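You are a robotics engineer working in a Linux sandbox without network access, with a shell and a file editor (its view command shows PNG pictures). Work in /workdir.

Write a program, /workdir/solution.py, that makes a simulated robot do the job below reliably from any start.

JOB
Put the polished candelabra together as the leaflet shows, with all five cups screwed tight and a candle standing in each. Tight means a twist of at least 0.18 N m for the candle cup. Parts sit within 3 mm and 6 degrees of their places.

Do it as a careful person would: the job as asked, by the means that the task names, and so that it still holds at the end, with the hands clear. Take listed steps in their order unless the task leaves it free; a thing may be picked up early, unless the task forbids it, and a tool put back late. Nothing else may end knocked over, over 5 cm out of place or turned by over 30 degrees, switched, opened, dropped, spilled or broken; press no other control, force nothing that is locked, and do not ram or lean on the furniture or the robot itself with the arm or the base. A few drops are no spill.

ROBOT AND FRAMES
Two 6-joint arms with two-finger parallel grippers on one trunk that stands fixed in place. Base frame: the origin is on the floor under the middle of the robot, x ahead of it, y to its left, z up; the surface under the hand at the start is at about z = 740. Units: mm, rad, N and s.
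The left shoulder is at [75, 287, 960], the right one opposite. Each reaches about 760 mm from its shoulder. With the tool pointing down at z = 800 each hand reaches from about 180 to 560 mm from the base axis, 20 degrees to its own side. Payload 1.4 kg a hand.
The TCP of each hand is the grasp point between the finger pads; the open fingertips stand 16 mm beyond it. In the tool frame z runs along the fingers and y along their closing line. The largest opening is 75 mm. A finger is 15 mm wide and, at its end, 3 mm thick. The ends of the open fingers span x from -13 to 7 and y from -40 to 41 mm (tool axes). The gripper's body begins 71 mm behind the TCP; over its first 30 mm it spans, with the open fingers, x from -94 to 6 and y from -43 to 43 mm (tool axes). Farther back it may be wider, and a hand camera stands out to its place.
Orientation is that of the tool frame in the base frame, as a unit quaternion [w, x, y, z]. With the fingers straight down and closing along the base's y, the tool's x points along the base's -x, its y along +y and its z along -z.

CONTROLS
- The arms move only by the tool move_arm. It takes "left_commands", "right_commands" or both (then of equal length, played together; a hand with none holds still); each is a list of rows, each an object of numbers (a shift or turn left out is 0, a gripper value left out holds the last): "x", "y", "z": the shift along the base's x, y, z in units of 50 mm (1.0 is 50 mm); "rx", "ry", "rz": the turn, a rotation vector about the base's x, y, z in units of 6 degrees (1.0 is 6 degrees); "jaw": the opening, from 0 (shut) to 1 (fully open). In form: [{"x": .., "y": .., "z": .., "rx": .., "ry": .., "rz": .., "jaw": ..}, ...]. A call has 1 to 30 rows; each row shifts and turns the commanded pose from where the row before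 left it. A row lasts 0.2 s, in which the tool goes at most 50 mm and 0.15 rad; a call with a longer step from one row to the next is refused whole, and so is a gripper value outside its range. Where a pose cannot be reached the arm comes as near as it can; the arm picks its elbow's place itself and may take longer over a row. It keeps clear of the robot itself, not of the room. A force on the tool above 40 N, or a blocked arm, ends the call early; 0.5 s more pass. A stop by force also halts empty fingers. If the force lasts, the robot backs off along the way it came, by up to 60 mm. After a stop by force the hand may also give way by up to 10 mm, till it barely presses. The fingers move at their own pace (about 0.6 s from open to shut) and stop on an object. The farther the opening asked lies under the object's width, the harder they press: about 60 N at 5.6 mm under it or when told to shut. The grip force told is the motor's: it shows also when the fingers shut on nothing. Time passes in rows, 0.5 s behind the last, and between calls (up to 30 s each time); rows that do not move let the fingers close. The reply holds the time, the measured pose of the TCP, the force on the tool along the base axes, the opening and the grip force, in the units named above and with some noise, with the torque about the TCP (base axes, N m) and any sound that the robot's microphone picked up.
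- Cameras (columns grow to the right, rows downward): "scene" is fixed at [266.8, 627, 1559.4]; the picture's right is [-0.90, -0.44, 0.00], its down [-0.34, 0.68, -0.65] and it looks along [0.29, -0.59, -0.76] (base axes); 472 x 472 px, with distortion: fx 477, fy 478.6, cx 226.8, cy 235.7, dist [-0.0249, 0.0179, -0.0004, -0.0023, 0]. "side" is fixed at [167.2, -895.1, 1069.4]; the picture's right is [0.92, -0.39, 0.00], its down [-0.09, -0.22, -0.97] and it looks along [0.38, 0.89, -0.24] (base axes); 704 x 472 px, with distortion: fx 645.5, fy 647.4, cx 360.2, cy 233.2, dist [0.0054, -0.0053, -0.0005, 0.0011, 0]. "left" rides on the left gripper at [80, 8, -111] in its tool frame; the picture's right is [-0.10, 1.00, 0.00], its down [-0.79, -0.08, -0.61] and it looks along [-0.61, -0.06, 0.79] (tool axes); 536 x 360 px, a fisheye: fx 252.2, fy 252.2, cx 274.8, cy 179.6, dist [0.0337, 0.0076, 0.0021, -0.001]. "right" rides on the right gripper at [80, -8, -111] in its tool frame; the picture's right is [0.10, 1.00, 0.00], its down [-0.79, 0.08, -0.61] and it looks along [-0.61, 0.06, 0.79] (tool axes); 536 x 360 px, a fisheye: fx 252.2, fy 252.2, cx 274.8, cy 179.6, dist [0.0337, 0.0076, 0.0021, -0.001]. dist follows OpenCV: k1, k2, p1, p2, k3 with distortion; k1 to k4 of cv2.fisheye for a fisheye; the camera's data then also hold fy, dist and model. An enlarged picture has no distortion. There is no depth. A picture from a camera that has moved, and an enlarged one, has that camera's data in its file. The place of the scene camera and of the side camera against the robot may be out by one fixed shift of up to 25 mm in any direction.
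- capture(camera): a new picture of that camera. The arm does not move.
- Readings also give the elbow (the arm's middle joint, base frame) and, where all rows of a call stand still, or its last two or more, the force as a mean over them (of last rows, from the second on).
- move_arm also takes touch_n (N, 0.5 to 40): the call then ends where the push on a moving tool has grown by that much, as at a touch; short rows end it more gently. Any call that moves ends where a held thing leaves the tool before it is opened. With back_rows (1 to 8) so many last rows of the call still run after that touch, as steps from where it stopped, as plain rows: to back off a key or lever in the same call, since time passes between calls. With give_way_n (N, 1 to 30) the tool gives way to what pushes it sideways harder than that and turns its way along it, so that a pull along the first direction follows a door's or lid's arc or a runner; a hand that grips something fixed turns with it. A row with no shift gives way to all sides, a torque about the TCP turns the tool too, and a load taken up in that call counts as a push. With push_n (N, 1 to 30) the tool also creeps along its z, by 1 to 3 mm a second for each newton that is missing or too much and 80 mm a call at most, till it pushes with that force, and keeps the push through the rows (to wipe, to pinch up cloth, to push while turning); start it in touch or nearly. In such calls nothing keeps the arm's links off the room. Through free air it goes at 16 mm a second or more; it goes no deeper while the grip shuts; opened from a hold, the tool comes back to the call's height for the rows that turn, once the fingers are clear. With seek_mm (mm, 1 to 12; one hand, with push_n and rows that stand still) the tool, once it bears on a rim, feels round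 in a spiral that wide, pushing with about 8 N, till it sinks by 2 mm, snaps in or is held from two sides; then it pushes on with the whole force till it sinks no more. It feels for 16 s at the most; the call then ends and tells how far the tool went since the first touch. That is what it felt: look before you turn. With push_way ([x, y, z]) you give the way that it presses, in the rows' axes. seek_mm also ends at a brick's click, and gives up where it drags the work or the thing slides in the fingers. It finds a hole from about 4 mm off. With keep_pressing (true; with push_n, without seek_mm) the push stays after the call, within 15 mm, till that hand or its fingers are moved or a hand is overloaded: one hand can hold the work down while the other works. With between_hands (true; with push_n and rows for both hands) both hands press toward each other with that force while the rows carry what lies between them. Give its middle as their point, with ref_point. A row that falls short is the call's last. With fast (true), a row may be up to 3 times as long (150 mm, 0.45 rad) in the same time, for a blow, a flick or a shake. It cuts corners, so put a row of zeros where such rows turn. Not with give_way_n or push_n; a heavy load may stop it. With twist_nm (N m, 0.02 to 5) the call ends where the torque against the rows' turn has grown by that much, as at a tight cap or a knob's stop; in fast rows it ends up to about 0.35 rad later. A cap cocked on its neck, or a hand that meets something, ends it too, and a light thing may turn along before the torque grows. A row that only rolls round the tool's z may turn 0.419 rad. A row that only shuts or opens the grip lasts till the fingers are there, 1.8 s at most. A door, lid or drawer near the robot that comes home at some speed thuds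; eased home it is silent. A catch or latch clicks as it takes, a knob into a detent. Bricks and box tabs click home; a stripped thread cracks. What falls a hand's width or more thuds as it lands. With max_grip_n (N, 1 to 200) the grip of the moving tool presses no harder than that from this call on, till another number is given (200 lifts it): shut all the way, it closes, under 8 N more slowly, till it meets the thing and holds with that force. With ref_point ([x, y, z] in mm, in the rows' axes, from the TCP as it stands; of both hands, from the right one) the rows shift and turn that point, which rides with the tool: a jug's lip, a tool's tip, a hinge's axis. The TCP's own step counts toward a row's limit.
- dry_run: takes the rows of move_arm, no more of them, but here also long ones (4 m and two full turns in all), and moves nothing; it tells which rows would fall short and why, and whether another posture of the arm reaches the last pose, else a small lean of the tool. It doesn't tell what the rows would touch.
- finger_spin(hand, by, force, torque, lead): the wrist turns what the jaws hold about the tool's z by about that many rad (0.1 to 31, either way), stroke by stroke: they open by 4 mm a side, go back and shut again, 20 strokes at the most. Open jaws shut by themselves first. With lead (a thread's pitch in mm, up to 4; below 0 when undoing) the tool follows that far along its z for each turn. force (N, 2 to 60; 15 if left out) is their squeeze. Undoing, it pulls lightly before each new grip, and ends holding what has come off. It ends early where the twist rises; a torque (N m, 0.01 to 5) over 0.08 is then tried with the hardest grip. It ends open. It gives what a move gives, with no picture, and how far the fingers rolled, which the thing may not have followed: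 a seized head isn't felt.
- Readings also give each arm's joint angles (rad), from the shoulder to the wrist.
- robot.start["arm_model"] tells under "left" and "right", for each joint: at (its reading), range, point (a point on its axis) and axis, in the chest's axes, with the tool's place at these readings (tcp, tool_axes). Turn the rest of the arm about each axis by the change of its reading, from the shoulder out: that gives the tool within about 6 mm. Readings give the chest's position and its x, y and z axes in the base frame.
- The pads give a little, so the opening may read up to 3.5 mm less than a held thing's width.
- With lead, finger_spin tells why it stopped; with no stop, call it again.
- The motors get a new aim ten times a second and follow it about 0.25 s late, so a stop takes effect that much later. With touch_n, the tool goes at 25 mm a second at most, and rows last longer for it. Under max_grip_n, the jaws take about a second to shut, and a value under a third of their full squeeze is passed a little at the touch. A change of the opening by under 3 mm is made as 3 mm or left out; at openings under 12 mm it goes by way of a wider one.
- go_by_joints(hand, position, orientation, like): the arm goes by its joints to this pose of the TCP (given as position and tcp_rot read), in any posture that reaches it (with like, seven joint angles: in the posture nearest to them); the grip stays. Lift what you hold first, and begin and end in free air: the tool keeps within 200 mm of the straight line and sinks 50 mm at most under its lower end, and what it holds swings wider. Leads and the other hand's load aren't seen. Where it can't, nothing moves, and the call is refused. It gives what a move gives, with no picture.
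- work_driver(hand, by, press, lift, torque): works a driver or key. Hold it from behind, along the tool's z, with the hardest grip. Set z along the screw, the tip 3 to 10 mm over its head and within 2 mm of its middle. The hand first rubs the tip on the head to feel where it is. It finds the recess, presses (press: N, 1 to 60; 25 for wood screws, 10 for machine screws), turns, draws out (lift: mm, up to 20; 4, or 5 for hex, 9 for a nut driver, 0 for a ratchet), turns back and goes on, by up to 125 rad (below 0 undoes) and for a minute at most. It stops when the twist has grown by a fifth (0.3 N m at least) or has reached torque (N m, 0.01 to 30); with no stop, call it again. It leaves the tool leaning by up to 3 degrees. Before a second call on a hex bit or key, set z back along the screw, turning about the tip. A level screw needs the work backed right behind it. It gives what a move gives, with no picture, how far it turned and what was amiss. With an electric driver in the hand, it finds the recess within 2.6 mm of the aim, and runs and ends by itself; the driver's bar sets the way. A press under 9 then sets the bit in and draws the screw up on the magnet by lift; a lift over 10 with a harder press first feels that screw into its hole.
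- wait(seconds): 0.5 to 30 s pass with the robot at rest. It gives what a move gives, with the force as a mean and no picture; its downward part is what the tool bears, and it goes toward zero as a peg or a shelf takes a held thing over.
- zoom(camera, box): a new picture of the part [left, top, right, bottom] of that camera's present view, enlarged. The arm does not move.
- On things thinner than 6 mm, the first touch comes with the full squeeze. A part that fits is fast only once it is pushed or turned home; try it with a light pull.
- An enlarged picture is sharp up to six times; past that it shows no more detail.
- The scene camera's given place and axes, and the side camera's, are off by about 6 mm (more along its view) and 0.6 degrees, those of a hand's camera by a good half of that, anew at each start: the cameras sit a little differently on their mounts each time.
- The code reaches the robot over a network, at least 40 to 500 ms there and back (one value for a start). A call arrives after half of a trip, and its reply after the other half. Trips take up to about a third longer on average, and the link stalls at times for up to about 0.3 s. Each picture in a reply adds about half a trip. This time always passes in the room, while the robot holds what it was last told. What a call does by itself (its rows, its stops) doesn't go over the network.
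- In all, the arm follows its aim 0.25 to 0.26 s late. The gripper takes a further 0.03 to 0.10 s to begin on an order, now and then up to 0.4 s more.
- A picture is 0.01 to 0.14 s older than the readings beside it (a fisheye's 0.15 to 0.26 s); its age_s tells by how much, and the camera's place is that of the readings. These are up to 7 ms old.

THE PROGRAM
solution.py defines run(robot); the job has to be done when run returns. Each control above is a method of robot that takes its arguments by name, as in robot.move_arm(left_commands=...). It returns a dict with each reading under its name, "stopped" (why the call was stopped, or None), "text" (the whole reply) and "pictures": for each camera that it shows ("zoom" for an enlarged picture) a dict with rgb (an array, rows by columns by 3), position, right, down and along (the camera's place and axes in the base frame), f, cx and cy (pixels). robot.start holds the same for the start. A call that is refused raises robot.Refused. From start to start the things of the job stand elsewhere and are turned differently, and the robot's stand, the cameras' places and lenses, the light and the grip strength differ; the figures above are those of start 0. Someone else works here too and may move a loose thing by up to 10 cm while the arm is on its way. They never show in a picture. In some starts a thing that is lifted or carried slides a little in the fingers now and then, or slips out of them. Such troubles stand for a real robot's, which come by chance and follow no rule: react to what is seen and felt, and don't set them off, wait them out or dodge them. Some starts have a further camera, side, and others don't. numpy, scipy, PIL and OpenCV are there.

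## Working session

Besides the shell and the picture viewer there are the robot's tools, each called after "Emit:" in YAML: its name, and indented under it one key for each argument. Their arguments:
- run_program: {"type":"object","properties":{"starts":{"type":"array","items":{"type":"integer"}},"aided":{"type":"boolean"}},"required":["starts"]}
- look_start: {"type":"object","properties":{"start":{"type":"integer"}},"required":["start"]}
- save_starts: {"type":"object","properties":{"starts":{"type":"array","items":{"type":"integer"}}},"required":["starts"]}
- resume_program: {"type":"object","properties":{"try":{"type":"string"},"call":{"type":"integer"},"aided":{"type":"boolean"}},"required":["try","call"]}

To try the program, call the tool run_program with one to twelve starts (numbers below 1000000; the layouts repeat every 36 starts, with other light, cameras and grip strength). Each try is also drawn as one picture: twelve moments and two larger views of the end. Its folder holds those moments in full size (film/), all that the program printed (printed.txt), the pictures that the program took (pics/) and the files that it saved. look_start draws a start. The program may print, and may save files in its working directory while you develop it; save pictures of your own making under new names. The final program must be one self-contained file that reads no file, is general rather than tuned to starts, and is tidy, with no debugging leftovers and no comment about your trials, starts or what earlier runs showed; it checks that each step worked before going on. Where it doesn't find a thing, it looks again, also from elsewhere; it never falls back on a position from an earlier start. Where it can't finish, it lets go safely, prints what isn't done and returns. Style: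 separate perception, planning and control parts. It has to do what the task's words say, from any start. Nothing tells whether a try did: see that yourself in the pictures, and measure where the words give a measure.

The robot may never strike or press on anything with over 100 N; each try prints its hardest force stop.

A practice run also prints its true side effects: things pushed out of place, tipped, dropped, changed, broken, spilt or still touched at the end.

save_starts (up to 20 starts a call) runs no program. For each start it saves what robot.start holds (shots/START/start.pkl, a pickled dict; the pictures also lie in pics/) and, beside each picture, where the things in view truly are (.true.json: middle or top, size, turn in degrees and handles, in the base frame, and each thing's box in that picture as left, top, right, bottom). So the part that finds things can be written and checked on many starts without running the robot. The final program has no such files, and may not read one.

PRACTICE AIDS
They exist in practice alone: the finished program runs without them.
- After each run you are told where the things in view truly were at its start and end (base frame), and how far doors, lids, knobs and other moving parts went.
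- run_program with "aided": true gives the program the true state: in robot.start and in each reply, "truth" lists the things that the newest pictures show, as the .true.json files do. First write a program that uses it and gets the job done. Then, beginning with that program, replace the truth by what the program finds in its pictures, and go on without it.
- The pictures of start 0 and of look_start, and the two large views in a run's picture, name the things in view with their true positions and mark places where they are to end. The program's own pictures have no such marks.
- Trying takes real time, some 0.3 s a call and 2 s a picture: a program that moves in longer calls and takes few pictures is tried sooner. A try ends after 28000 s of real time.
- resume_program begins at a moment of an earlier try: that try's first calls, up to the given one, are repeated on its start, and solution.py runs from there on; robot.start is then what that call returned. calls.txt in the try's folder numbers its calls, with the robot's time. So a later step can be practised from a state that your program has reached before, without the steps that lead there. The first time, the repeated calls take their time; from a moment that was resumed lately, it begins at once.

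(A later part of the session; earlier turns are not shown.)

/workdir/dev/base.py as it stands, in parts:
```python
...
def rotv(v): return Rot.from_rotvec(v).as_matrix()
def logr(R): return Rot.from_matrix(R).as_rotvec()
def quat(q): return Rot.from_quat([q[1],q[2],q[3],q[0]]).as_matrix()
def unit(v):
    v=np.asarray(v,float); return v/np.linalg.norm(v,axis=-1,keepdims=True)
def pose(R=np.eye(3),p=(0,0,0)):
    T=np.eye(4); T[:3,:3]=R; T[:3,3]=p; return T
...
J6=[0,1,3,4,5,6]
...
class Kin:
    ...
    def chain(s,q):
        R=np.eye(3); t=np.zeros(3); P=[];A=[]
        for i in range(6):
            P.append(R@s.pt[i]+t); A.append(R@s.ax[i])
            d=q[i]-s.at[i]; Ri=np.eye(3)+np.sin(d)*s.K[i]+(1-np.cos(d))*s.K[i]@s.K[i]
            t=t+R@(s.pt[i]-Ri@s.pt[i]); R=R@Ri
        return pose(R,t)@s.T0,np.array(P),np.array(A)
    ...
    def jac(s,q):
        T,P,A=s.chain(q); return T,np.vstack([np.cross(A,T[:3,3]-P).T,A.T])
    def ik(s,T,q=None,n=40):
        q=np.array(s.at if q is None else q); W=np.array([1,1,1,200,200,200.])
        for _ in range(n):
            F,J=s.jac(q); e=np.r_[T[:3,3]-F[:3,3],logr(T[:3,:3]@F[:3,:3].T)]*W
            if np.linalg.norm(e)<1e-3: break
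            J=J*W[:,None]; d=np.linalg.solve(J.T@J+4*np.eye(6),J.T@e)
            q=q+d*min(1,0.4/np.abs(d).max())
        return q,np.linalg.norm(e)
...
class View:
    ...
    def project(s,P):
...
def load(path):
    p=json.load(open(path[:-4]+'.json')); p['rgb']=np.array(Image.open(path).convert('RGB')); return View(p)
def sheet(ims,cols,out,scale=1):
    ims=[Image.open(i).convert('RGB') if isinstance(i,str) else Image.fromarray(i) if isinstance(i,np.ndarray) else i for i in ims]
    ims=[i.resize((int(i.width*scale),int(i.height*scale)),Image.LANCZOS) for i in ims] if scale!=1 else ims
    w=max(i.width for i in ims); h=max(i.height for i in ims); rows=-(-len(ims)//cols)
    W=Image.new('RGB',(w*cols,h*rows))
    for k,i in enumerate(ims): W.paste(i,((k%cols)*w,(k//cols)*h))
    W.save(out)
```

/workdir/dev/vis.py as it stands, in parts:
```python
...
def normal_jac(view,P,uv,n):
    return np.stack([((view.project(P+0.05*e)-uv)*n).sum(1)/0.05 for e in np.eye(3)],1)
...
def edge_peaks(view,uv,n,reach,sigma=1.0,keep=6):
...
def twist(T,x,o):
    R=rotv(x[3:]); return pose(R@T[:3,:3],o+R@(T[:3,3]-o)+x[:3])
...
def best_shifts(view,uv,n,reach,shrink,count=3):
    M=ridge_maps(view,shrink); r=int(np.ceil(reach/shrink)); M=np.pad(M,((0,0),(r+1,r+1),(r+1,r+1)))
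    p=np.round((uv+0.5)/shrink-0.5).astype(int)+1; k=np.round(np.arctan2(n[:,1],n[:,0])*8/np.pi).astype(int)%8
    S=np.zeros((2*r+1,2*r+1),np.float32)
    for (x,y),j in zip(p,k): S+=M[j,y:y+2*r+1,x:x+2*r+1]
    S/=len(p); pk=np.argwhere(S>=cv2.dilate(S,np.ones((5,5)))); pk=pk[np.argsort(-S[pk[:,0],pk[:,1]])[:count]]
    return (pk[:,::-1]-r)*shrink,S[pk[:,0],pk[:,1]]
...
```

```bash
tail -n +8 /tmp/bash_jobs.1000/7e5e34032967/stdout | grep -v np.float; cat > /tmp/t3.py <<'EOF'
import sys; sys.path.insert(0,'/workdir/dev')
from vis import *
np.set_printoptions(precision=2,suppress=True,linewidth=200)
PROF,R,worlds,out=pickle.load(open('/workdir/dev/ba.pkl','rb'))
for s in (0,2,7,12):
  st=pickle.load(open(f'/workdir/shots/{s}/start.pkl','rb'))
  for h in('right','left'):
    K=Kin(st,h); rows=[]
    for g in out:
        if g['s']!=s or g['h']!=h or g['sc'][1]<0.4 or g['sd'][3:].max()>0.002: continue
        M=np.linalg.inv(g['read'])@g['cam']; true=g['true']@np.linalg.inv(M)
        e=np.r_[(true-g['read'])[:3,3],logr(g['true'][:3,:3]@g['cam'][:3,:3].T)]
        T,J=K.jac(g['q']); rows.append((g,e,J,T))
    print(s,h,len(rows))
    for g,e,J,T in rows[:4]: print('   ',g['read'][:3,3],e[:3],np.degrees(e[3:]),'dq deg',np.degrees(np.linalg.solve(J,e)))
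    # const joint offsets + mount
    A=[];y=[]
    for g,e,J,T in rows:
        Rr=T[:3,:3]; A.append(np.c_[J,np.block([[Rr,np.zeros((3,3))],[np.zeros((3,3)),Rr]])]); y.append(e)
    w=np.array([1,1,1,200,200,200.]); A=np.array(A)*w[:,None]; y=np.array(y)*w
    A2=A.reshape(-1,12); x=np.linalg.solve(A2.T@A2+np.diag(1/np.array([.1]*6+[4]*3+[.007]*3)**2)*.25,A2.T@y.ravel()); r=(y-A@x)/w
    print('   fit dq',np.degrees(x[:6]),'mount',x[6:9],np.degrees(x[9:]),'resid',r[:,:3].std(0),np.degrees(r[:,3:].std(0)))
    print('   resid dq',np.degrees(np.array([np.linalg.solve(J,ri) for (_,_,J,_),ri in zip(rows,r)]).std(0)))
EOF
python3 /tmp/t3.py
```

```text
bad 12 left 0.19382216446626666 0.18595523156926533
0 0.7783354081307902 84.98567703956714
1 0.7293545126915392 84.97420255076214
2 0.6635186230940823 84.96724747776472
3 0.6258654549200372 84.96199537525804
4 0.5998289069652908 84.95925365014651
collar [(4.38, 0.0), (17.94, 0.0), (17.94, 8.83), (16.74, 10.71), (12.91, 14.13), (12.51, 20.03), (4.38, 20.03)]
    hit 0:0.27 1:0.85 1s:0.80 2:0.83 2s:0.80 3:0.83 3s:0.80 4s:0.52 5:0.85 6:0.81
sleeve [(4.41, 0.0), (11.97, 0.0), (11.97, 2.92), (9.96, 5.01), (9.96, 28.59), (12.01, 32.19), (12.01, 34.01), (4.41, 34.01)]
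    hit 1:0.79 1s:0.84 2:0.81 2s:0.72 3s:0.71 4s:0.18 5:0.51 5s:0.85 6:0.85 7:0.77
baluster [(4.33, 0.0), (12.11, 0.0), (17.1, 4.01), (20.05, 10.47), (20.05, 17.6), (16.09, 27.14), (10.12, 37.46), (12.97, 40.17), (12.97, 41.99), (4.33, 41.99)]
    hit 1:0.70 1s:0.22 2:0.55 2s:0.44 3:0.67 3s:0.65 4:0.65 4s:0.56 5:0.71 5s:0.79 6:0.36 6s:0.23 7:0.44 7s:0.82 8:0.85 9:0.75
cup [(3.0, 0.0), (10.42, 0.0), (10.42, 2.91), (8.88, 5.32), (9.22, 8.78), (13.43, 13.02), (13.43, 32.03), (15.01, 35.64), (15.01, 36.03), (12.23, 36.03), (11.61, 32.38), (11.61, 14.02), (0.0, 14.02), (0.0, 10.0), (3.0, 10.0)]
    hit 1:0.83 1s:0.83 2:0.62 2s:0.49 3s:0.64 4s:0.39 5:0.61 5s:0.64 6s:0.46 7:0.76 7s:0.68 8:0.82 9:0.77 10:0.67 11:0.16
pan [(3.45, 0.0), (8.63, 0.0), (24.46, 4.97), (24.46, 9.01), (22.37, 9.02), (22.37, 5.49), (9.0, 3.01), (3.45, 3.01)]
    hit 0:0.26 1:0.34 1s:0.66 2:0.73 2s:0.74 3:0.72 4:0.69 5:0.55 7:0.65
foot [(0.0, 0.0), (55.65, 0.0), (55.65, 4.84), (49.97, 8.07), (34.87, 13.64), (22.19, 18.17), (18.81, 22.1), (3.94, 22.1), (3.94, 138.64), (2.9, 138.64), (2.9, 151.73), (1.84, 153.13), (0.0, 153.13)]
    hit 1:0.65 1s:0.78 2:0.84 2s:0.72 3:0.66 3s:0.79 4:0.46 5s:0.60 6:0.71 7:0.42 7s:0.81 8:0.44 9:0.37 9s:0.65 10:0.25 10s:0.56 11:0.38
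candle [(0.0, 0.0), (10.55, 0.0), (10.55, 76.23), (8.89, 81.1), (3.1, 85.98), (0.0, 85.98)]
    hit 1s:0.79 2:0.81 2s:0.85 3:0.84 3s:0.83 4:0.63
holder [(11.75, 0.0), (15.88, 0.0), (15.88, 14.03), (11.75, 14.03)]
    hit 0:0.00 1:0.78 1s:0.67 2:0.59 3:0.87
stand [(0.0, 0.0), (8.96, 0.0), (8.96, 8.02), (2.88, 8.02), (2.88, 13.01), (2.76, 13.84), (0.0, 13.84)]
    hit 1:0.38 1s:0.45 2:0.35 3:0.47 3s:0.40 4:0.47 4s:0.54 5:0.57
hub [(4.18, 19.07), (14.39, 19.07), (14.39, 37.86), (12.96, 40.46), (4.18, 40.46)]
    hit 1:0.45 1s:0.35 2:0.44 2s:0.42 3:0.66 4:0.78
seat [(0.0, 31.32), (9.7, 31.32), (9.7, 36.04), (2.77, 36.04), (2.77, 47.63), (1.84, 49.52), (0.0, 49.52)]
    hit 1:0.65 1s:0.47 2:0.55 3:0.30 3s:0.52 4:0.58 4s:0.52 5:0.56
pad [(0.0, 0.0), (6.0, 0.0), (6.0, 3.0), (0.0, 3.0)]
    hit 
0 right 22
    [292.2  21.9 909.9] [ 11.61 -11.04  -0.6 ] [-5.52  0.13  2.24] dq deg [-1.1   3.   -3.73  3.86  2.99 -3.42]
    [ 357.3 -157.7  888.4] [ 6.75 -7.46 -2.32] [-4.42  1.94  1.91] dq deg [-0.1   3.76 -4.24  3.7   2.54 -2.72]
    [ 326.3 -173.6  907.6] [ 6.77 -8.64 -1.57] [-4.71  1.99  1.72] dq deg [-0.53  3.63 -3.41  2.77  2.25 -3.24]
    [ 399.  -315.1  906.1] [ 4.68 -0.92 -0.27] [-2.13  2.7   2.31] dq deg [ 1.14  3.46 -4.57  3.66  2.2  -1.3 ]
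   fit dq [ 0.58  1.37 -2.24  3.86  1.72 -2.02] mount [-10.04   2.6    6.79] [ 0.54 -0.53 -0.03] resid [1.79 1.59 2.95] [0.28 0.22 0.1 ]
   resid dq [0.34 0.38 0.93 0.79 0.25 0.31]
0 left 8
    [461.7 349.6 947.1] [-0.39  1.42  4.1 ] [ 0.59 -0.86  1.85] dq deg [-0.07 -1.    0.62 -0.65  0.71  1.71]
    [329.6 204.3 948.2] [-1.08  0.89  3.14] [ 0.38 -1.16  2.04] dq deg [ 0.07 -1.49  0.83 -0.32  0.73  2.08]
    [333.9 198.5 932. ] [-2.76  1.77  4.81] [-0.41 -0.73  1.92] dq deg [ 0.02 -1.89  0.67  0.1   0.8   1.8 ]
    [253.1 106.7 971.7] [-2.98 -2.14  3.03] [-0.81 -1.56  1.85] dq deg [ 1.16 -1.24  0.59  0.07  0.63  3.18]
   fit dq [ 0.29 -0.39  0.66 -1.08  0.56  2.17] mount [ 2.07  2.75 -5.48] [-0.18 -0.16 -0.03] resid [0.36 0.88 1.13] [0.16 0.09 0.09]
   resid dq [0.25 0.18 0.34 0.31 0.2  0.14]
2 right 22
    [ 373.  -106.5  886.4] [-7.05  3.58  1.48] [-0.26 -2.51 -0.3 ] dq deg [ 1.81 -2.54  3.28 -2.38  1.98  1.76]
    [ 342.7 -123.1  907.2] [-6.96  5.17  1.24] [-0.11 -2.59 -0.39] dq deg [ 2.43 -1.97  2.38 -1.51  2.33  2.46]
    [ 413.6 -267.   905.5] [-5.87  0.88  2.25] [-1.03 -2.32 -0.42] dq deg [ 0.67 -3.54  4.37 -3.07  1.25  1.02]
    [ 427.4 -144.9  958. ] [-5.44  5.25  1.53] [-0.83 -2.57 -0.2 ] dq deg [ 1.53 -3.51  4.89 -3.52  1.65  1.69]
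   fit dq [ 0.63 -0.48  1.27 -2.09  1.16  0.83] mount [ 7.75 -0.16 -6.87] [ 0.1  -0.88  0.01] resid [0.56 1.18 1.53] [0.24 0.13 0.1 ]
   resid dq [0.32 0.32 0.63 0.51 0.26 0.29]
2 left 15
    [277.2 160.1 950.5] [-0.91  3.95  0.27] [ 2.72  0.62 -1.19] dq deg [ 0.75  1.16 -1.38  1.95  2.16 -0.5 ]
    [315.  176.3 950.7] [-1.87  4.75  1.36] [ 2.67  0.99 -1.15] dq deg [ 0.55  1.03 -1.44  2.34  1.97 -0.83]
    [432.3  93.9 957.4] [0.32 8.07 1.2 ] [ 3.01  0.88 -0.76] dq deg [-0.06  1.73 -3.09  3.52  2.04 -1.2 ]
    [395.9 390.  953.1] [-4.65  0.13 -1.9 ] [ 0.93  2.33 -0.52] dq deg [ 0.53  0.86 -1.03  2.24  1.54 -0.52]
   fit dq [ 0.35  0.78 -0.38  1.67  1.67 -0.94] mount [-2.44 -0.14 -1.73] [-0.16 -0.26  0.01] resid [1.09 1.89 2.08] [0.25 0.16 0.12]
   resid dq [0.33 0.27 0.67 0.6  0.15 0.4 ]
7 right 22
    [ 327.9 -109.6  888.5] [-9.49  4.55  7.02] [ 1.   -2.46  2.94] dq deg [ 1.93 -3.85  3.25 -2.21  0.42 -1.13]
    [ 300.  -125.6  907.4] [-12.43   7.56   6.59] [ 0.89 -1.96  2.77] dq deg [ 3.08 -3.43  2.23 -0.79  0.7   0.17]
    [ 369.7 -270.7  907.3] [-6.09 -2.2   6.25] [ 0.14 -3.34  3.03] dq deg [ 0.04 -4.64  4.21 -2.97 -0.07 -2.99]
    [ 383.9 -148.3  961.3] [-8.47  2.51  5.88] [ 1.11 -3.14  3.04] dq deg [ 1.03 -4.68  5.03 -3.72  0.01 -2.01]
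   fit dq [ 0.51 -1.9   2.95 -4.36 -0.03 -2.53] mount [  8.39  -2.87 -11.77] [ 0.2  -0.01  0.01] resid [1.17 2.33 2.35] [0.19 0.12 0.1 ]
   resid dq [0.45 0.47 0.85 0.68 0.21 0.43]
7 left 12
    [247.6 117.5 939.6] [0.18 1.39 1.42] [ 0.4  -1.58 -2.1 ] dq deg [ 0.46 -1.36  1.07 -1.14  0.6  -2.26]
    [361.8  29.9 967. ] [-4.89  0.02 -0.2 ] [-0.32 -1.62 -2.19] dq deg [ 0.73 -2.45  3.71 -2.88  0.76 -1.45]
    [291.7 197.3 960. ] [2.32 2.36 2.32] [ 0.6  -1.95 -2.04] dq deg [-0.19 -1.18  0.65 -0.94  0.09 -2.59]
    [411.9  91.1 937. ] [2.38 3.13 0.94] [ 0.12 -1.54 -2.04] dq deg [-0.17 -1.23  1.7  -1.9   0.33 -2.36]
   fit dq [ 0.48 -0.3   0.8  -1.51  0.37 -1.83] mount [ 0.21  3.78 -2.7 ] [ 0.1  -0.44 -0.02] resid [0.48 1.26 0.74] [0.16 0.14 0.11]
   resid dq [0.29 0.35 0.61 0.45 0.17 0.22]
12 right 22
    [314.5 -31.8 908.2] [  9.57 -11.83  -1.37] [-2.39  1.09 -0.43] dq deg [-2.04  1.35 -1.43  1.66  0.63 -1.86]
    [ 377.5 -211.5  887.1] [ 3.51 -4.45 -4.29] [-0.97  2.67 -0.54] dq deg [-0.82  3.15 -3.05  2.69  0.11 -0.32]
    [ 346.7 -228.8  906.4] [ 3.83 -5.32 -5.21] [-0.94  2.63 -0.53] dq deg [-1.23  3.21 -2.32  1.71 -0.17 -0.7 ]
    [ 419.5 -370.8  904.8] [ 2.97  1.91 -2.46] [ 0.27  2.68 -0.54] dq deg [ 0.41  3.29 -4.09  3.49  0.3   0.93]
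   fit dq [-0.    0.97 -1.95  3.69  0.2   0.44] mount [-7.36  0.81  9.2 ] [-0.02 -0.02 -0.  ] resid [1.48 1.83 2.23] [0.2  0.1  0.09]
   resid dq [0.34 0.33 0.8  0.58 0.14 0.31]
12 left 10
    [313.4  59.5 949.6] [ 7.65  1.64 -5.25] [0.88 0.9  0.88] dq deg [-0.98  2.28 -1.83  0.79  0.07 -0.11]
    [415.5  33.9 955.4] [ 4.88 -1.17 -5.35] [0.82 1.11 0.46] dq deg [-0.25  3.26 -4.32  2.45  0.04  0.2 ]
    [330.2 105.1 952.1] [ 4.28 -2.13 -4.64] [0.57 1.24 0.3 ] dq deg [-0.28  2.32 -1.62  0.64 -0.25  0.13]
    [351.9 390.6 930.1] [ 3.71 -9.62 -2.98] [-1.42  1.14  0.55] dq deg [ 1.68  1.06 -0.4  -0.19 -0.13  2.63]
   fit dq [-0.36  0.59 -0.25  1.22 -0.25  0.28] mount [-8.09 -2.26  4.86] [-0.04 -0.37  0.02] resid [0.75 1.25 0.9 ] [0.15 0.12 0.17]
   resid dq [0.22 0.14 0.38 0.28 0.09 0.29]
```

```bash
cd /workdir && cat > /tmp/t4.py <<'EOF'
import sys; sys.path.insert(0,'/workdir/dev')
from vis import *
np.set_printoptions(precision=2,suppress=True,linewidth=200)
PROF,R,worlds,out=pickle.load(open('/workdir/dev/ba.pkl','rb'))
def feats(K,g,kind):
    T,J=K.jac(g['q']); _,P,A=K.chain(g['q']); Rr=T[:3,:3]; p=T[:3,3]; F=[]; S=[]
    def rot_about(a,o): return np.r_[np.cross(a,p-o),a]
    if 'q' in kind: F+=list(J.T); S+=[.05]*6
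    if 'm' in kind: F+=[np.r_[Rr[:,i],0,0,0] for i in range(3)]+[np.r_[0,0,0,Rr[:,i]] for i in range(3)]; S+=[10]*3+[.03]*3
    if 'b' in kind: F+=[np.r_[e,0,0,0] for e in np.eye(3)]; S+=[10]*3
    if 'B' in kind: F+=[rot_about(e,P[0]) for e in np.eye(3)[:2]]; S+=[.03]*2
    if 'g' in kind:
        rad=np.cross(A[1],[0,0,1]); F+=[J[:,i]*((P[4]-P[i])@rad)/300 for i in(1,2)]+[J[:,3]*((p-P[3])@rad)/100]; S+=[.03]*3
    if 'l' in kind: F+=[np.r_[unit(P[i+1]-P[i]),0,0,0] for i in(1,2)]; S+=[5]*2
    if 'k' in kind: F+=[J[:,i]*(g['q'][i]-[0,.5,1.5,1,1.57,0][i]) for i in range(6)]; S+=[.02]*6
    if 'h' in kind:
        qc,_=K.ik(g['cmd'],g['q']); qr,_=K.ik(g['read'],g['q']); F+=[J[:,i]*np.sign(g['dq'][i]) for i in range(6)]; S+=[.005]*6
    return np.array(F).T,np.array(S)
for s in (0,2,7,12):
  st=pickle.load(open(f'/workdir/shots/{s}/start.pkl','rb'))
  for h in('right',):
    K=Kin(st,h); rows=[]; prev=K.at
    for g in out:
        if g['s']!=s or g['h']!=h: continue
        g['dq']=g['q']-prev; prev=g['q']
        if g['sc'][1]<0.4 or g['sd'][3:].max()>0.002: continue
        M=np.linalg.inv(g['read'])@g['cam']; true=g['true']@np.linalg.inv(M)
        rows.append((g,np.r_[(true-g['read'])[:3,3],logr(g['true'][:3,:3]@g['cam'][:3,:3].T)]))
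    for kind in('mb','qm','qmb','qmbB','qmbg','qmbgh','qmbgl','qmbgk','qmbghk'):
        w=np.array([1,1,1,300,300,300.]); A=np.array([feats(K,g,kind)[0] for g,e in rows])*w[:,None]; S=feats(K,rows[0][0],kind)[1]; y=np.array([e for g,e in rows])*w
        A2=A.reshape(-1,len(S)); x=np.linalg.solve(A2.T@A2+np.diag(1/S**2)*.1,A2.T@y.ravel()); r=(y-A@x)/w
        print(s,kind,'resid',r[:,:3].std(0),np.degrees(r[:,3:].std(0)), np.where(S<1,np.degrees(x),x) if kind in('qmb','qmbgh') else '')
ims=[]
for s in (0,2,7,12):
    data,st=pickle.load(open(f'/workdir/runs/005_start{s}/data.pkl','rb')); ims.append([d for d in data if d['tag']=='zoom'][3]['pic']['rgb'])
sheet(ims,2,'/tmp/a.png')
EOF
python3 /tmp/t4.py
```

```text
0 mb resid [2.23 2.62 2.42] [2.09 1.65 0.32] 
0 qm resid [1.82 1.6  3.07] [0.2  0.19 0.1 ] 
0 qmb resid [0.44 0.53 1.  ] [0.16 0.18 0.1 ] [ 0.27  0.27  0.2   2.84  1.82 -1.71 -5.65 -0.15 -1.36  0.38 -0.72 -0.61 12.39  5.3  -1.48]
0 qmbB resid [0.39 0.47 0.28] [0.09 0.12 0.08] 
0 qmbg resid [0.35 0.61 0.82] [0.15 0.15 0.1 ] 
0 qmbgh resid [0.35 0.6  0.81] [0.15 0.14 0.1 ] [ 0.32 -0.72  2.    4.13  1.85 -1.66 -4.95 -0.21 -0.74  0.35 -0.69 -0.59 13.44  5.19 -6.47  0.54 -2.78  0.76  0.05 -0.04 -0.01  0.    0.05  0.07]
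0 qmbgl resid [0.36 0.53 0.84] [0.15 0.15 0.1 ] 
0 qmbgk resid [0.32 0.48 0.79] [0.14 0.1  0.11] 
0 qmbghk resid [0.33 0.46 0.77] [0.14 0.09 0.11] 
2 mb resid [0.73 1.61 1.28] [1.18 0.59 0.19] 
2 qm resid [0.58 1.21 1.65] [0.2  0.13 0.1 ] 
2 qmb resid [0.29 0.46 0.92] [0.18 0.13 0.1 ] [ 0.35  0.    0.63 -2.19  1.22  0.41  5.55 -0.47 -3.59  0.   -0.72  0.16 -6.43  1.35  2.25]
2 qmbB resid [0.26 0.41 0.2 ] [0.08 0.07 0.1 ] 
2 qmbg resid [0.27 0.54 0.79] [0.18 0.12 0.1 ] 
2 qmbgh resid [0.3  0.52 0.79] [0.18 0.12 0.09] [ 0.39 -0.63  2.43 -1.49  1.27  0.45  6.03 -0.48 -3.62 -0.04 -0.69  0.17 -5.36  1.37 -0.9   0.3  -2.25  0.34  0.03  0.01  0.02 -0.    0.02  0.02]
2 qmbgl resid [0.27 0.46 0.8 ] [0.18 0.12 0.09] 
2 qmbgk resid [0.25 0.48 0.79] [0.17 0.08 0.1 ] 
2 qmbghk resid [0.31 0.47 0.75] [0.16 0.08 0.11] 
7 mb resid [1.3  2.78 2.14] [2.1  0.62 0.11] 
7 qm resid [1.2  2.33 2.39] [0.18 0.11 0.1 ] 
7 qmb resid [0.28 0.41 0.61] [0.12 0.07 0.1 ] [ -0.21  -0.08  -0.26  -3.12  -0.01  -2.44   3.66  -4.34  -6.65   0.06   0.09  -0.78 -15.7    2.5   -0.36]
7 qmbB resid [0.21 0.39 0.28] [0.05 0.06 0.1 ] 
7 qmbg resid [0.25 0.42 0.52] [0.12 0.06 0.1 ] 
7 qmbgh resid [0.29 0.44 0.5 ] [0.11 0.06 0.08] [ -0.17  -0.86  -0.8   -2.4    0.02  -2.4    4.01  -4.52  -6.38   0.03   0.11  -0.76 -15.36   2.55  -3.31   0.51  -0.01   0.21  -0.02   0.01   0.02  -0.02   0.    -0.07]
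7 qmbgl resid [0.23 0.41 0.52] [0.12 0.06 0.1 ] 
7 qmbgk resid [0.22 0.41 0.53] [0.12 0.06 0.09] 
7 qmbghk resid [0.26 0.42 0.5 ] [0.11 0.05 0.08] 
12 mb resid [2.01 3.01 2.25] [2.08 0.36 0.09] 
12 qm resid [1.5  1.84 2.32] [0.12 0.1  0.09] 
12 qmb resid [0.35 0.48 0.25] [0.08 0.1  0.09] [ 0.02 -0.08  0.22  2.81  0.23  0.36 -3.11  1.33  1.73 -0.01 -0.18  0.1  11.98 -0.38 -1.71]
12 qmbB resid [0.36 0.48 0.24] [0.07 0.09 0.09] 
12 qmbg resid [0.26 0.46 0.19] [0.07 0.06 0.09] 
12 qmbgh resid [0.26 0.43 0.16] [0.06 0.06 0.08] [ 0.11 -0.66 -0.06  3.45  0.23  0.42 -2.77  1.41  2.35  0.01 -0.2   0.12 12.22 -0.99 -3.89  0.38 -0.24  0.52 -0.03 -0.03 -0.01  0.03 -0.04 -0.03]
12 qmbgl resid [0.26 0.45 0.18] [0.07 0.06 0.09] 
12 qmbgk resid [0.25 0.44 0.18] [0.07 0.06 0.08] 
12 qmbghk resid [0.25 0.41 0.16] [0.06 0.06 0.08] 
```

View /tmp/a.png

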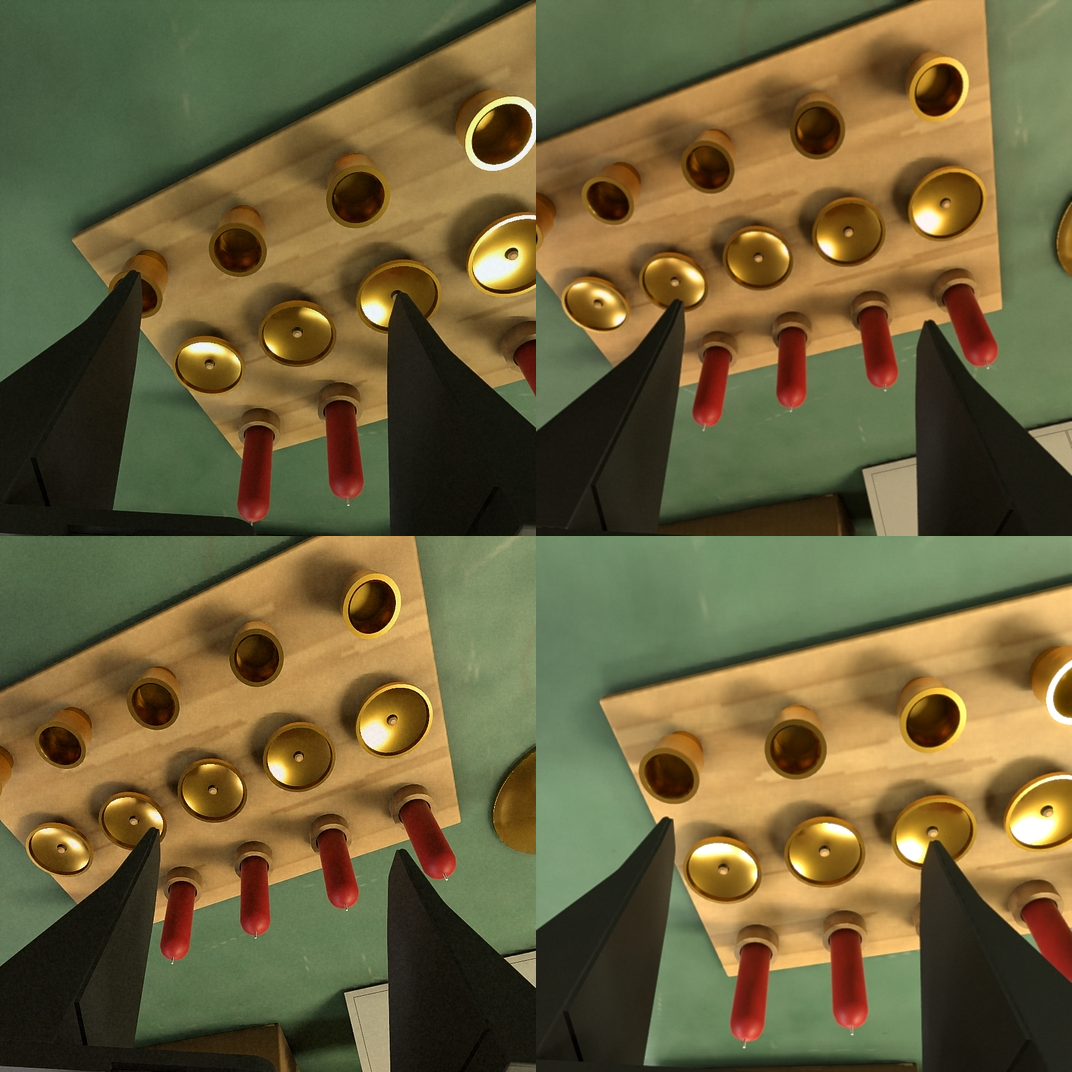

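```bash
cd /workdir
cat > /tmp/t5.py <<'EOF'
import sys; sys.path.insert(0,'/workdir/dev')
from vis import *
import matplotlib
EOF
python3 /tmp/t5.py; cat > /tmp/t5.py <<'EOF'
import sys; sys.path.insert(0,'/workdir/dev')
from vis import *
np.set_printoptions(precision=1,suppress=True,linewidth=200)
for s in (0,2,7,12):
  st=pickle.load(open(f'/workdir/shots/{s}/start.pkl','rb')); log=pickle.load(open(f'/workdir/runs/005_start{s}/log.pkl','rb'))
  for h in('right','left'):
    K=Kin(st,h); prev=pose(quat(st[h+'_tcp_rot']),st[h+'_position']); D=[];E=[];F=[];PE=[]
    for name,k,r,cmd in log:
        if name!='move_arm' or h+'_commands' not in k: continue
        q=np.array(r[h+'_joint angles'])[J6]; T=cmd[h]; qc,_=K.ik(T,q); rd=pose(quat(r[h+'_tcp_rot']),r[h+'_position']); qr,_=K.ik(rd,q)
        back=pose(rotv(0.05*logr(prev[:3,:3]@T[:3,:3].T))@T[:3,:3],T[:3,3]+0.05*(prev-T)[:3,3]); qb,_=K.ik(back,qc); prev=T
        D.append(qc-qb);E.append((qc-qr)*1000); PE.append((rd-T)[:3,3]); 
    D=np.array(D);E=np.array(E)
    print(s,h,'pos err sd',np.std(PE,0),np.mean(PE,0))
    for sg in(1,-1): print('   ',sg,'mean',np.array([E[D[:,i]*sg>0.002,i].mean() for i in range(6)]),'sd',np.array([E[D[:,i]*sg>0.002,i].std() for i in range(6)]))
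EOF
python3 /tmp/t5.py
```

```text
0 right pos err sd [1.  1.3 1. ] [ 0.5 -0.   0.6]
    1 mean [0.7 1.1 2.2 1.5 6.8 5.4] sd [3.6 3.4 5.4 4.5 2.7 5.4]
    -1 mean [-0.  -1.6  2.4 -5.  -5.3 -4.4] sd [4.1 2.5 5.1 5.  2.2 3.7]
0 left pos err sd [1.4 1.2 1.1] [0.6 0.6 0.8]
    1 mean [ 2.5 -0.7  5.8 -0.7  6.9  7.4] sd [5.  5.9 3.4 5.6 4.  5.3]
    -1 mean [  2.1  -3.7   5.2 -10.3  -3.   -1.9] sd [3.  3.8 8.7 3.7 3.6 3.3]
2 right pos err sd [1.  1.  0.8] [ 0.6 -0.4  0.1]
    1 mean [ 1.5  1.6 -0.5  4.   4.1  6.1] sd [2.2 5.9 5.9 5.6 3.6 3.2]
    -1 mean [ 0.7 -0.5 -0.6 -1.9 -5.6 -6.5] sd [2.3 3.9 9.5 1.9 3.5 3.6]
2 left pos err sd [1.1 0.9 1.2] [0.2 0.3 0.3]
    1 mean [1.8 3.  2.5 3.7 6.  7.3] sd [1.7 6.5 7.6 6.3 2.2 2.9]
    -1 mean [ 1.4 -4.4 -3.  -4.9 -4.  -3.3] sd [3.1 3.9 9.1 5.3 2.6 5. ]
7 right pos err sd [2.1 1.2 1.4] [0.  0.6 0.7]
    1 mean [-1.   1.3 -2.2  0.9  4.9  6.5] sd [4.5 7.3 8.8 6.8 2.4 4.9]
    -1 mean [-3.1  0.7  3.7 -3.1 -5.9 -7.3] sd [3.8 7.7 9.  6.4 3.7 4.5]
7 left pos err sd [1.8 1.4 1.3] [1.  1.  0.2]
    1 mean [ 3.8 -1.3  2.   2.   4.4  7.7] sd [4.  6.8 5.7 8.  2.6 4. ]
    -1 mean [ 3.5 -0.5  3.1 -1.3 -5.1 -1.9] sd [ 4.7  5.9 12.4  5.6  2.4  5.1]
12 right pos err sd [1.1 0.7 1.1] [ 0.  -0.6 -0.9]
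    1 mean [ 1.5  0.3 -4.8  6.2  4.4  6.6] sd [1.8 4.5 8.3 5.5 3.2 2.9]
    -1 mean [ 0.5 -0.6 -3.1  2.8 -4.  -4. ] sd [2.7 4.4 5.7 0.  2.  4.1]
12 left pos err sd [1.5 1.6 1.4] [-0.7 -0.4 -0.6]
    1 mean [-1.7  4.4  0.4  8.1  6.1  2.6] sd [3.8 6.6 2.5 7.4 2.9 3.6]
    -1 mean [-0.5 -2.6 -8.1 -9.2 -2.9 -3.5] sd [ 3.2  2.4 13.8  5.2  3.6  4.2]Traceback (most recent call last):
  File "/tmp/t5.py", line 3, in <module>
    import matplotlib
ModuleNotFoundError: No module named 'matplotlib'
```

```bash
cd /workdir && cat > /tmp/fing.py <<'EOF'
import sys; sys.path.insert(0,'/workdir/dev')
from vis import *
np.set_printoptions(precision=2,suppress=True,linewidth=200)
# views in the tool frame
cams=[]
for s in (0,2,7,12):
    data,st=pickle.load(open(f'/workdir/runs/005_start{s}/data.pkl','rb'))
    for h in('right','left'):
        D=[d for d in data if d['tag']=='zoom' and d['hand']==h]; M=[np.linalg.inv(d['read'])@pose(View(d['pic']).R,d['pic']['position']) for d in D]
        M=pose(Rot.from_matrix([m[:3,:3] for m in M]).mean().as_matrix(),np.mean([m[:3,3] for m in M],0))
        if s==0: print(h,M[:3,3],logr(M[:3,:3]).round(4).tolist(),M[:3,:3].T.round(4).tolist())
        v=View(D[0]['pic']); v.rgb=np.median([d['pic']['rgb'] for d in D],0).astype(np.uint8); V=[(v,75)]
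        if (s,h)==(0,'right'): V+=[(load(f'/workdir/runs/004_start0/pics/{k}_zoom.png'),w) for k,w in(('004',75),('007',40),('010',0))]
        cams.append(dict(s=s,h=h,M=M,x=np.zeros(6),V=V))
A=np.array([(7,2.0,15.8),(7,4,8),(7,6,-2),(7,9,-12),(7,15,-28),(7,21,-42)],float)
B=np.array([(5,0,16),(-4,0,15.5),(-9,0,11),(-21,0,-4),(-33,0,-16),(-44,0,-25)],float)
V=np.vstack([A,B]); V0=V.copy(); SEG=[(i,i+1) for i in range(5)]+[(i,i+1) for i in range(6,11)]
SV=np.array([(.05,1.5,.05)]+[(.05,2,1)]*5+[(.5,.05,.05),(1,.05,.5),(2,.05,1),(3,.3,1),(3,1,1),(3,1,1)])
def samples(w):
    P=[];Tn=[];Wt=[];Sg=[]
    for sg in(1,-1):
        for i,j in SEG:
            if w==0 and i>5: continue
            m=int(np.linalg.norm(V[i]-V[j])/0.7); t=(np.arange(m)+.5)/m; p=V[i]+t[:,None]*(V[j]-V[i]); p[:,1]+=w/2; wt=np.zeros((m,len(V))); wt[:,i]=1-t; wt[:,j]=t
            P.append(p*[1,sg,1]); Tn.append(np.tile(unit(V[j]-V[i])*[1,sg,1]*sg*(1 if i<6 else -1),(m,1))); Wt.append(wt); Sg.append(np.full(m,sg))
    return np.vstack(P),np.vstack(Tn),np.vstack(Wt),np.concatenate(Sg)
def setcam(c):
    T=twist(c['M'],c['x'],c['M'][:3,3])
    for v,w in c['V']: v.pos=T[:3,3]; v.R=T[:3,:3]
for c in cams:
    setcam(c); v,w=c['V'][0]; P,Tn,_,_=samples(w); uv=v.project(P); d=v.project(P+.05*Tn)-uv; n=unit(np.c_[d[:,1],-d[:,0]]); ok=(uv>3).all(1)&(uv<532).all(1)
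    sh,sc=best_shifts(v,uv[ok],n[ok],45,3,1); c['x'][:3]=-v.R[:,:2]@sh[0]*140/v.f[0]; setcam(c)
for reach,sg in[(14,6),(10,4),(8,2.5),(5,1.5),(4,1),(3,.8),(3,.7),(3,.7)]:
    n_=V.size+6*len(cams); H=np.zeros((n_,n_)); g=np.zeros(n_); hits=[]
    for ci,c in enumerate(cams):
        for v,w in c['V']:
            P,Tn,Wt,Sg=samples(w); uv=v.project(P); ok=(uv>3).all(1)&(uv<532).all(1); P,Tn,Wt,Sg,uv=P[ok],Tn[ok],Wt[ok],Sg[ok],uv[ok]
            d=v.project(P+.05*Tn)-uv; n=unit(np.c_[d[:,1],-d[:,0]]); G=normal_jac(v,P,uv,n); pos,st=edge_peaks(v,uv,n,reach); ww=st**3*np.exp(-.5*(pos/sg)**2); hits.append(ww.max(1).mean()); ww/=ww.sum(1,keepdims=True)+.15
            J=np.zeros((len(P),n_)); Gm=G.copy(); Gm[:,1]*=Sg; J[:,:V.size]=(Wt[:,:,None]*Gm[:,None]).reshape(len(P),-1); J[:,V.size+6*ci:V.size+6*ci+6]=-np.c_[G,np.cross(P-v.pos,G)]
            H+=J.T@(J*ww.sum(1)[:,None])/sg**2/5; g+=J.T@(ww*pos).sum(1)/sg**2/5
    pw=np.r_[1/SV.ravel()**2,np.tile(1/np.array([3.5]*3+[.007]*3)**2,len(cams))]; x=np.linalg.solve(H+np.diag(pw),g+pw*np.r_[(V0-V).ravel(),-np.concatenate([c['x'] for c in cams])])
    V+=x[:V.size].reshape(-1,3)
    for ci,c in enumerate(cams): c['x']+=x[V.size+6*ci:V.size+6*ci+6]; setcam(c)
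print(np.array(hits)); print(V.round(1).tolist())
for c in cams: print(c['s'],c['h'],c['x'][:3],np.degrees(c['x'][3:]))
ims=[]
for v,w in cams[0]['V'][2:]+cams[3]['V']:
    im=v.rgb.copy()
    for p in v.project(samples(w)[0])[::3]: cv2.circle(im,(int(p[0]*16),int(p[1]*16)),12,(0,255,255),-1,cv2.LINE_AA,4)
    ims.append(im)
sheet(ims,3,'/tmp/a.png')
# stand slab corners
for s in (0,1,2,3,7,12,14,17):
    st=pickle.load(open(f'/workdir/shots/{s}/start.pkl','rb'))
EOF
python3 /tmp/fing.py; python3 - <<'EOF'
import sys; sys.path.insert(0,'/workdir/dev')
from vis import *
ims=[]
for s,c in ((0,'side'),(3,'scene'),(16,'scene'),(4,'scene'),(12,'side'),(7,'side')):
    v=load(f'/workdir/shots/{s}/pics/000_{c}.png'); im=v.rgb.copy()
    for x,z,col in((150,740,(255,0,0)),(200,740,(255,128,0)),(130,860,(0,255,255)),(130,800,(255,0,255))):
        for p in v.project(np.array([[x,y,z] for y in range(-400,401,20)])): cv2.circle(im,(int(p[0]),int(p[1])),1,col,-1)
    ims.append(im[:,:472] if s!=7 else im[:,232:])
sheet(ims,3,'/tmp/b.png')
EOF
```

```text
right [  80.13   -7.71 -110.79] [-0.5337, -0.4837, 1.4165] [[0.0965, 0.9953, -0.0005], [-0.7871, 0.076, -0.6121], [-0.6092, 0.0595, 0.7908]]
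left [  80.28    7.57 -110.76] [-0.4966, -0.547, 1.6028] [[-0.0984, 0.9951, -0.0007], [-0.7871, -0.0783, -0.6119], [-0.6089, -0.0597, 0.791]]
[0.91 0.84 0.46 0.53 0.91 0.92 0.92 0.9  0.89 0.92 0.94]
[[7.0, 0.9, 15.8], [7.0, 2.6, 8.0], [7.0, 4.3, -2.1], [7.0, 6.3, -13.6], [7.0, 12.2, -28.3], [7.0, 18.1, -42.3], [5.0, 0.0, 16.0], [-5.2, -0.0, 15.9], [-10.6, -0.0, 11.0], [-21.5, -0.0, -2.5], [-33.7, 0.9, -15.8], [-41.8, 1.3, -25.2]]
0 right [-6.6   1.7   1.23] [0.47 0.08 0.39]
0 left [-1.68  1.22 -2.26] [-0.51  0.39 -0.01]
2 right [ 4.32  0.58 -1.66] [0.13 0.11 0.28]
2 left [ 1.08  1.08 -2.66] [-0.14  0.13  0.02]
7 right [ 2.28 -2.17 -5.68] [0.28 0.51 0.14]
7 left [-1.79  3.64  0.7 ] [-0.03  0.1  -0.46]
12 right [-4.24  1.17  3.08] [ 0.16  0.12 -0.01]
12 left [-6.29 -4.15  5.47] [-0.05  0.08 -0.2 ]
```

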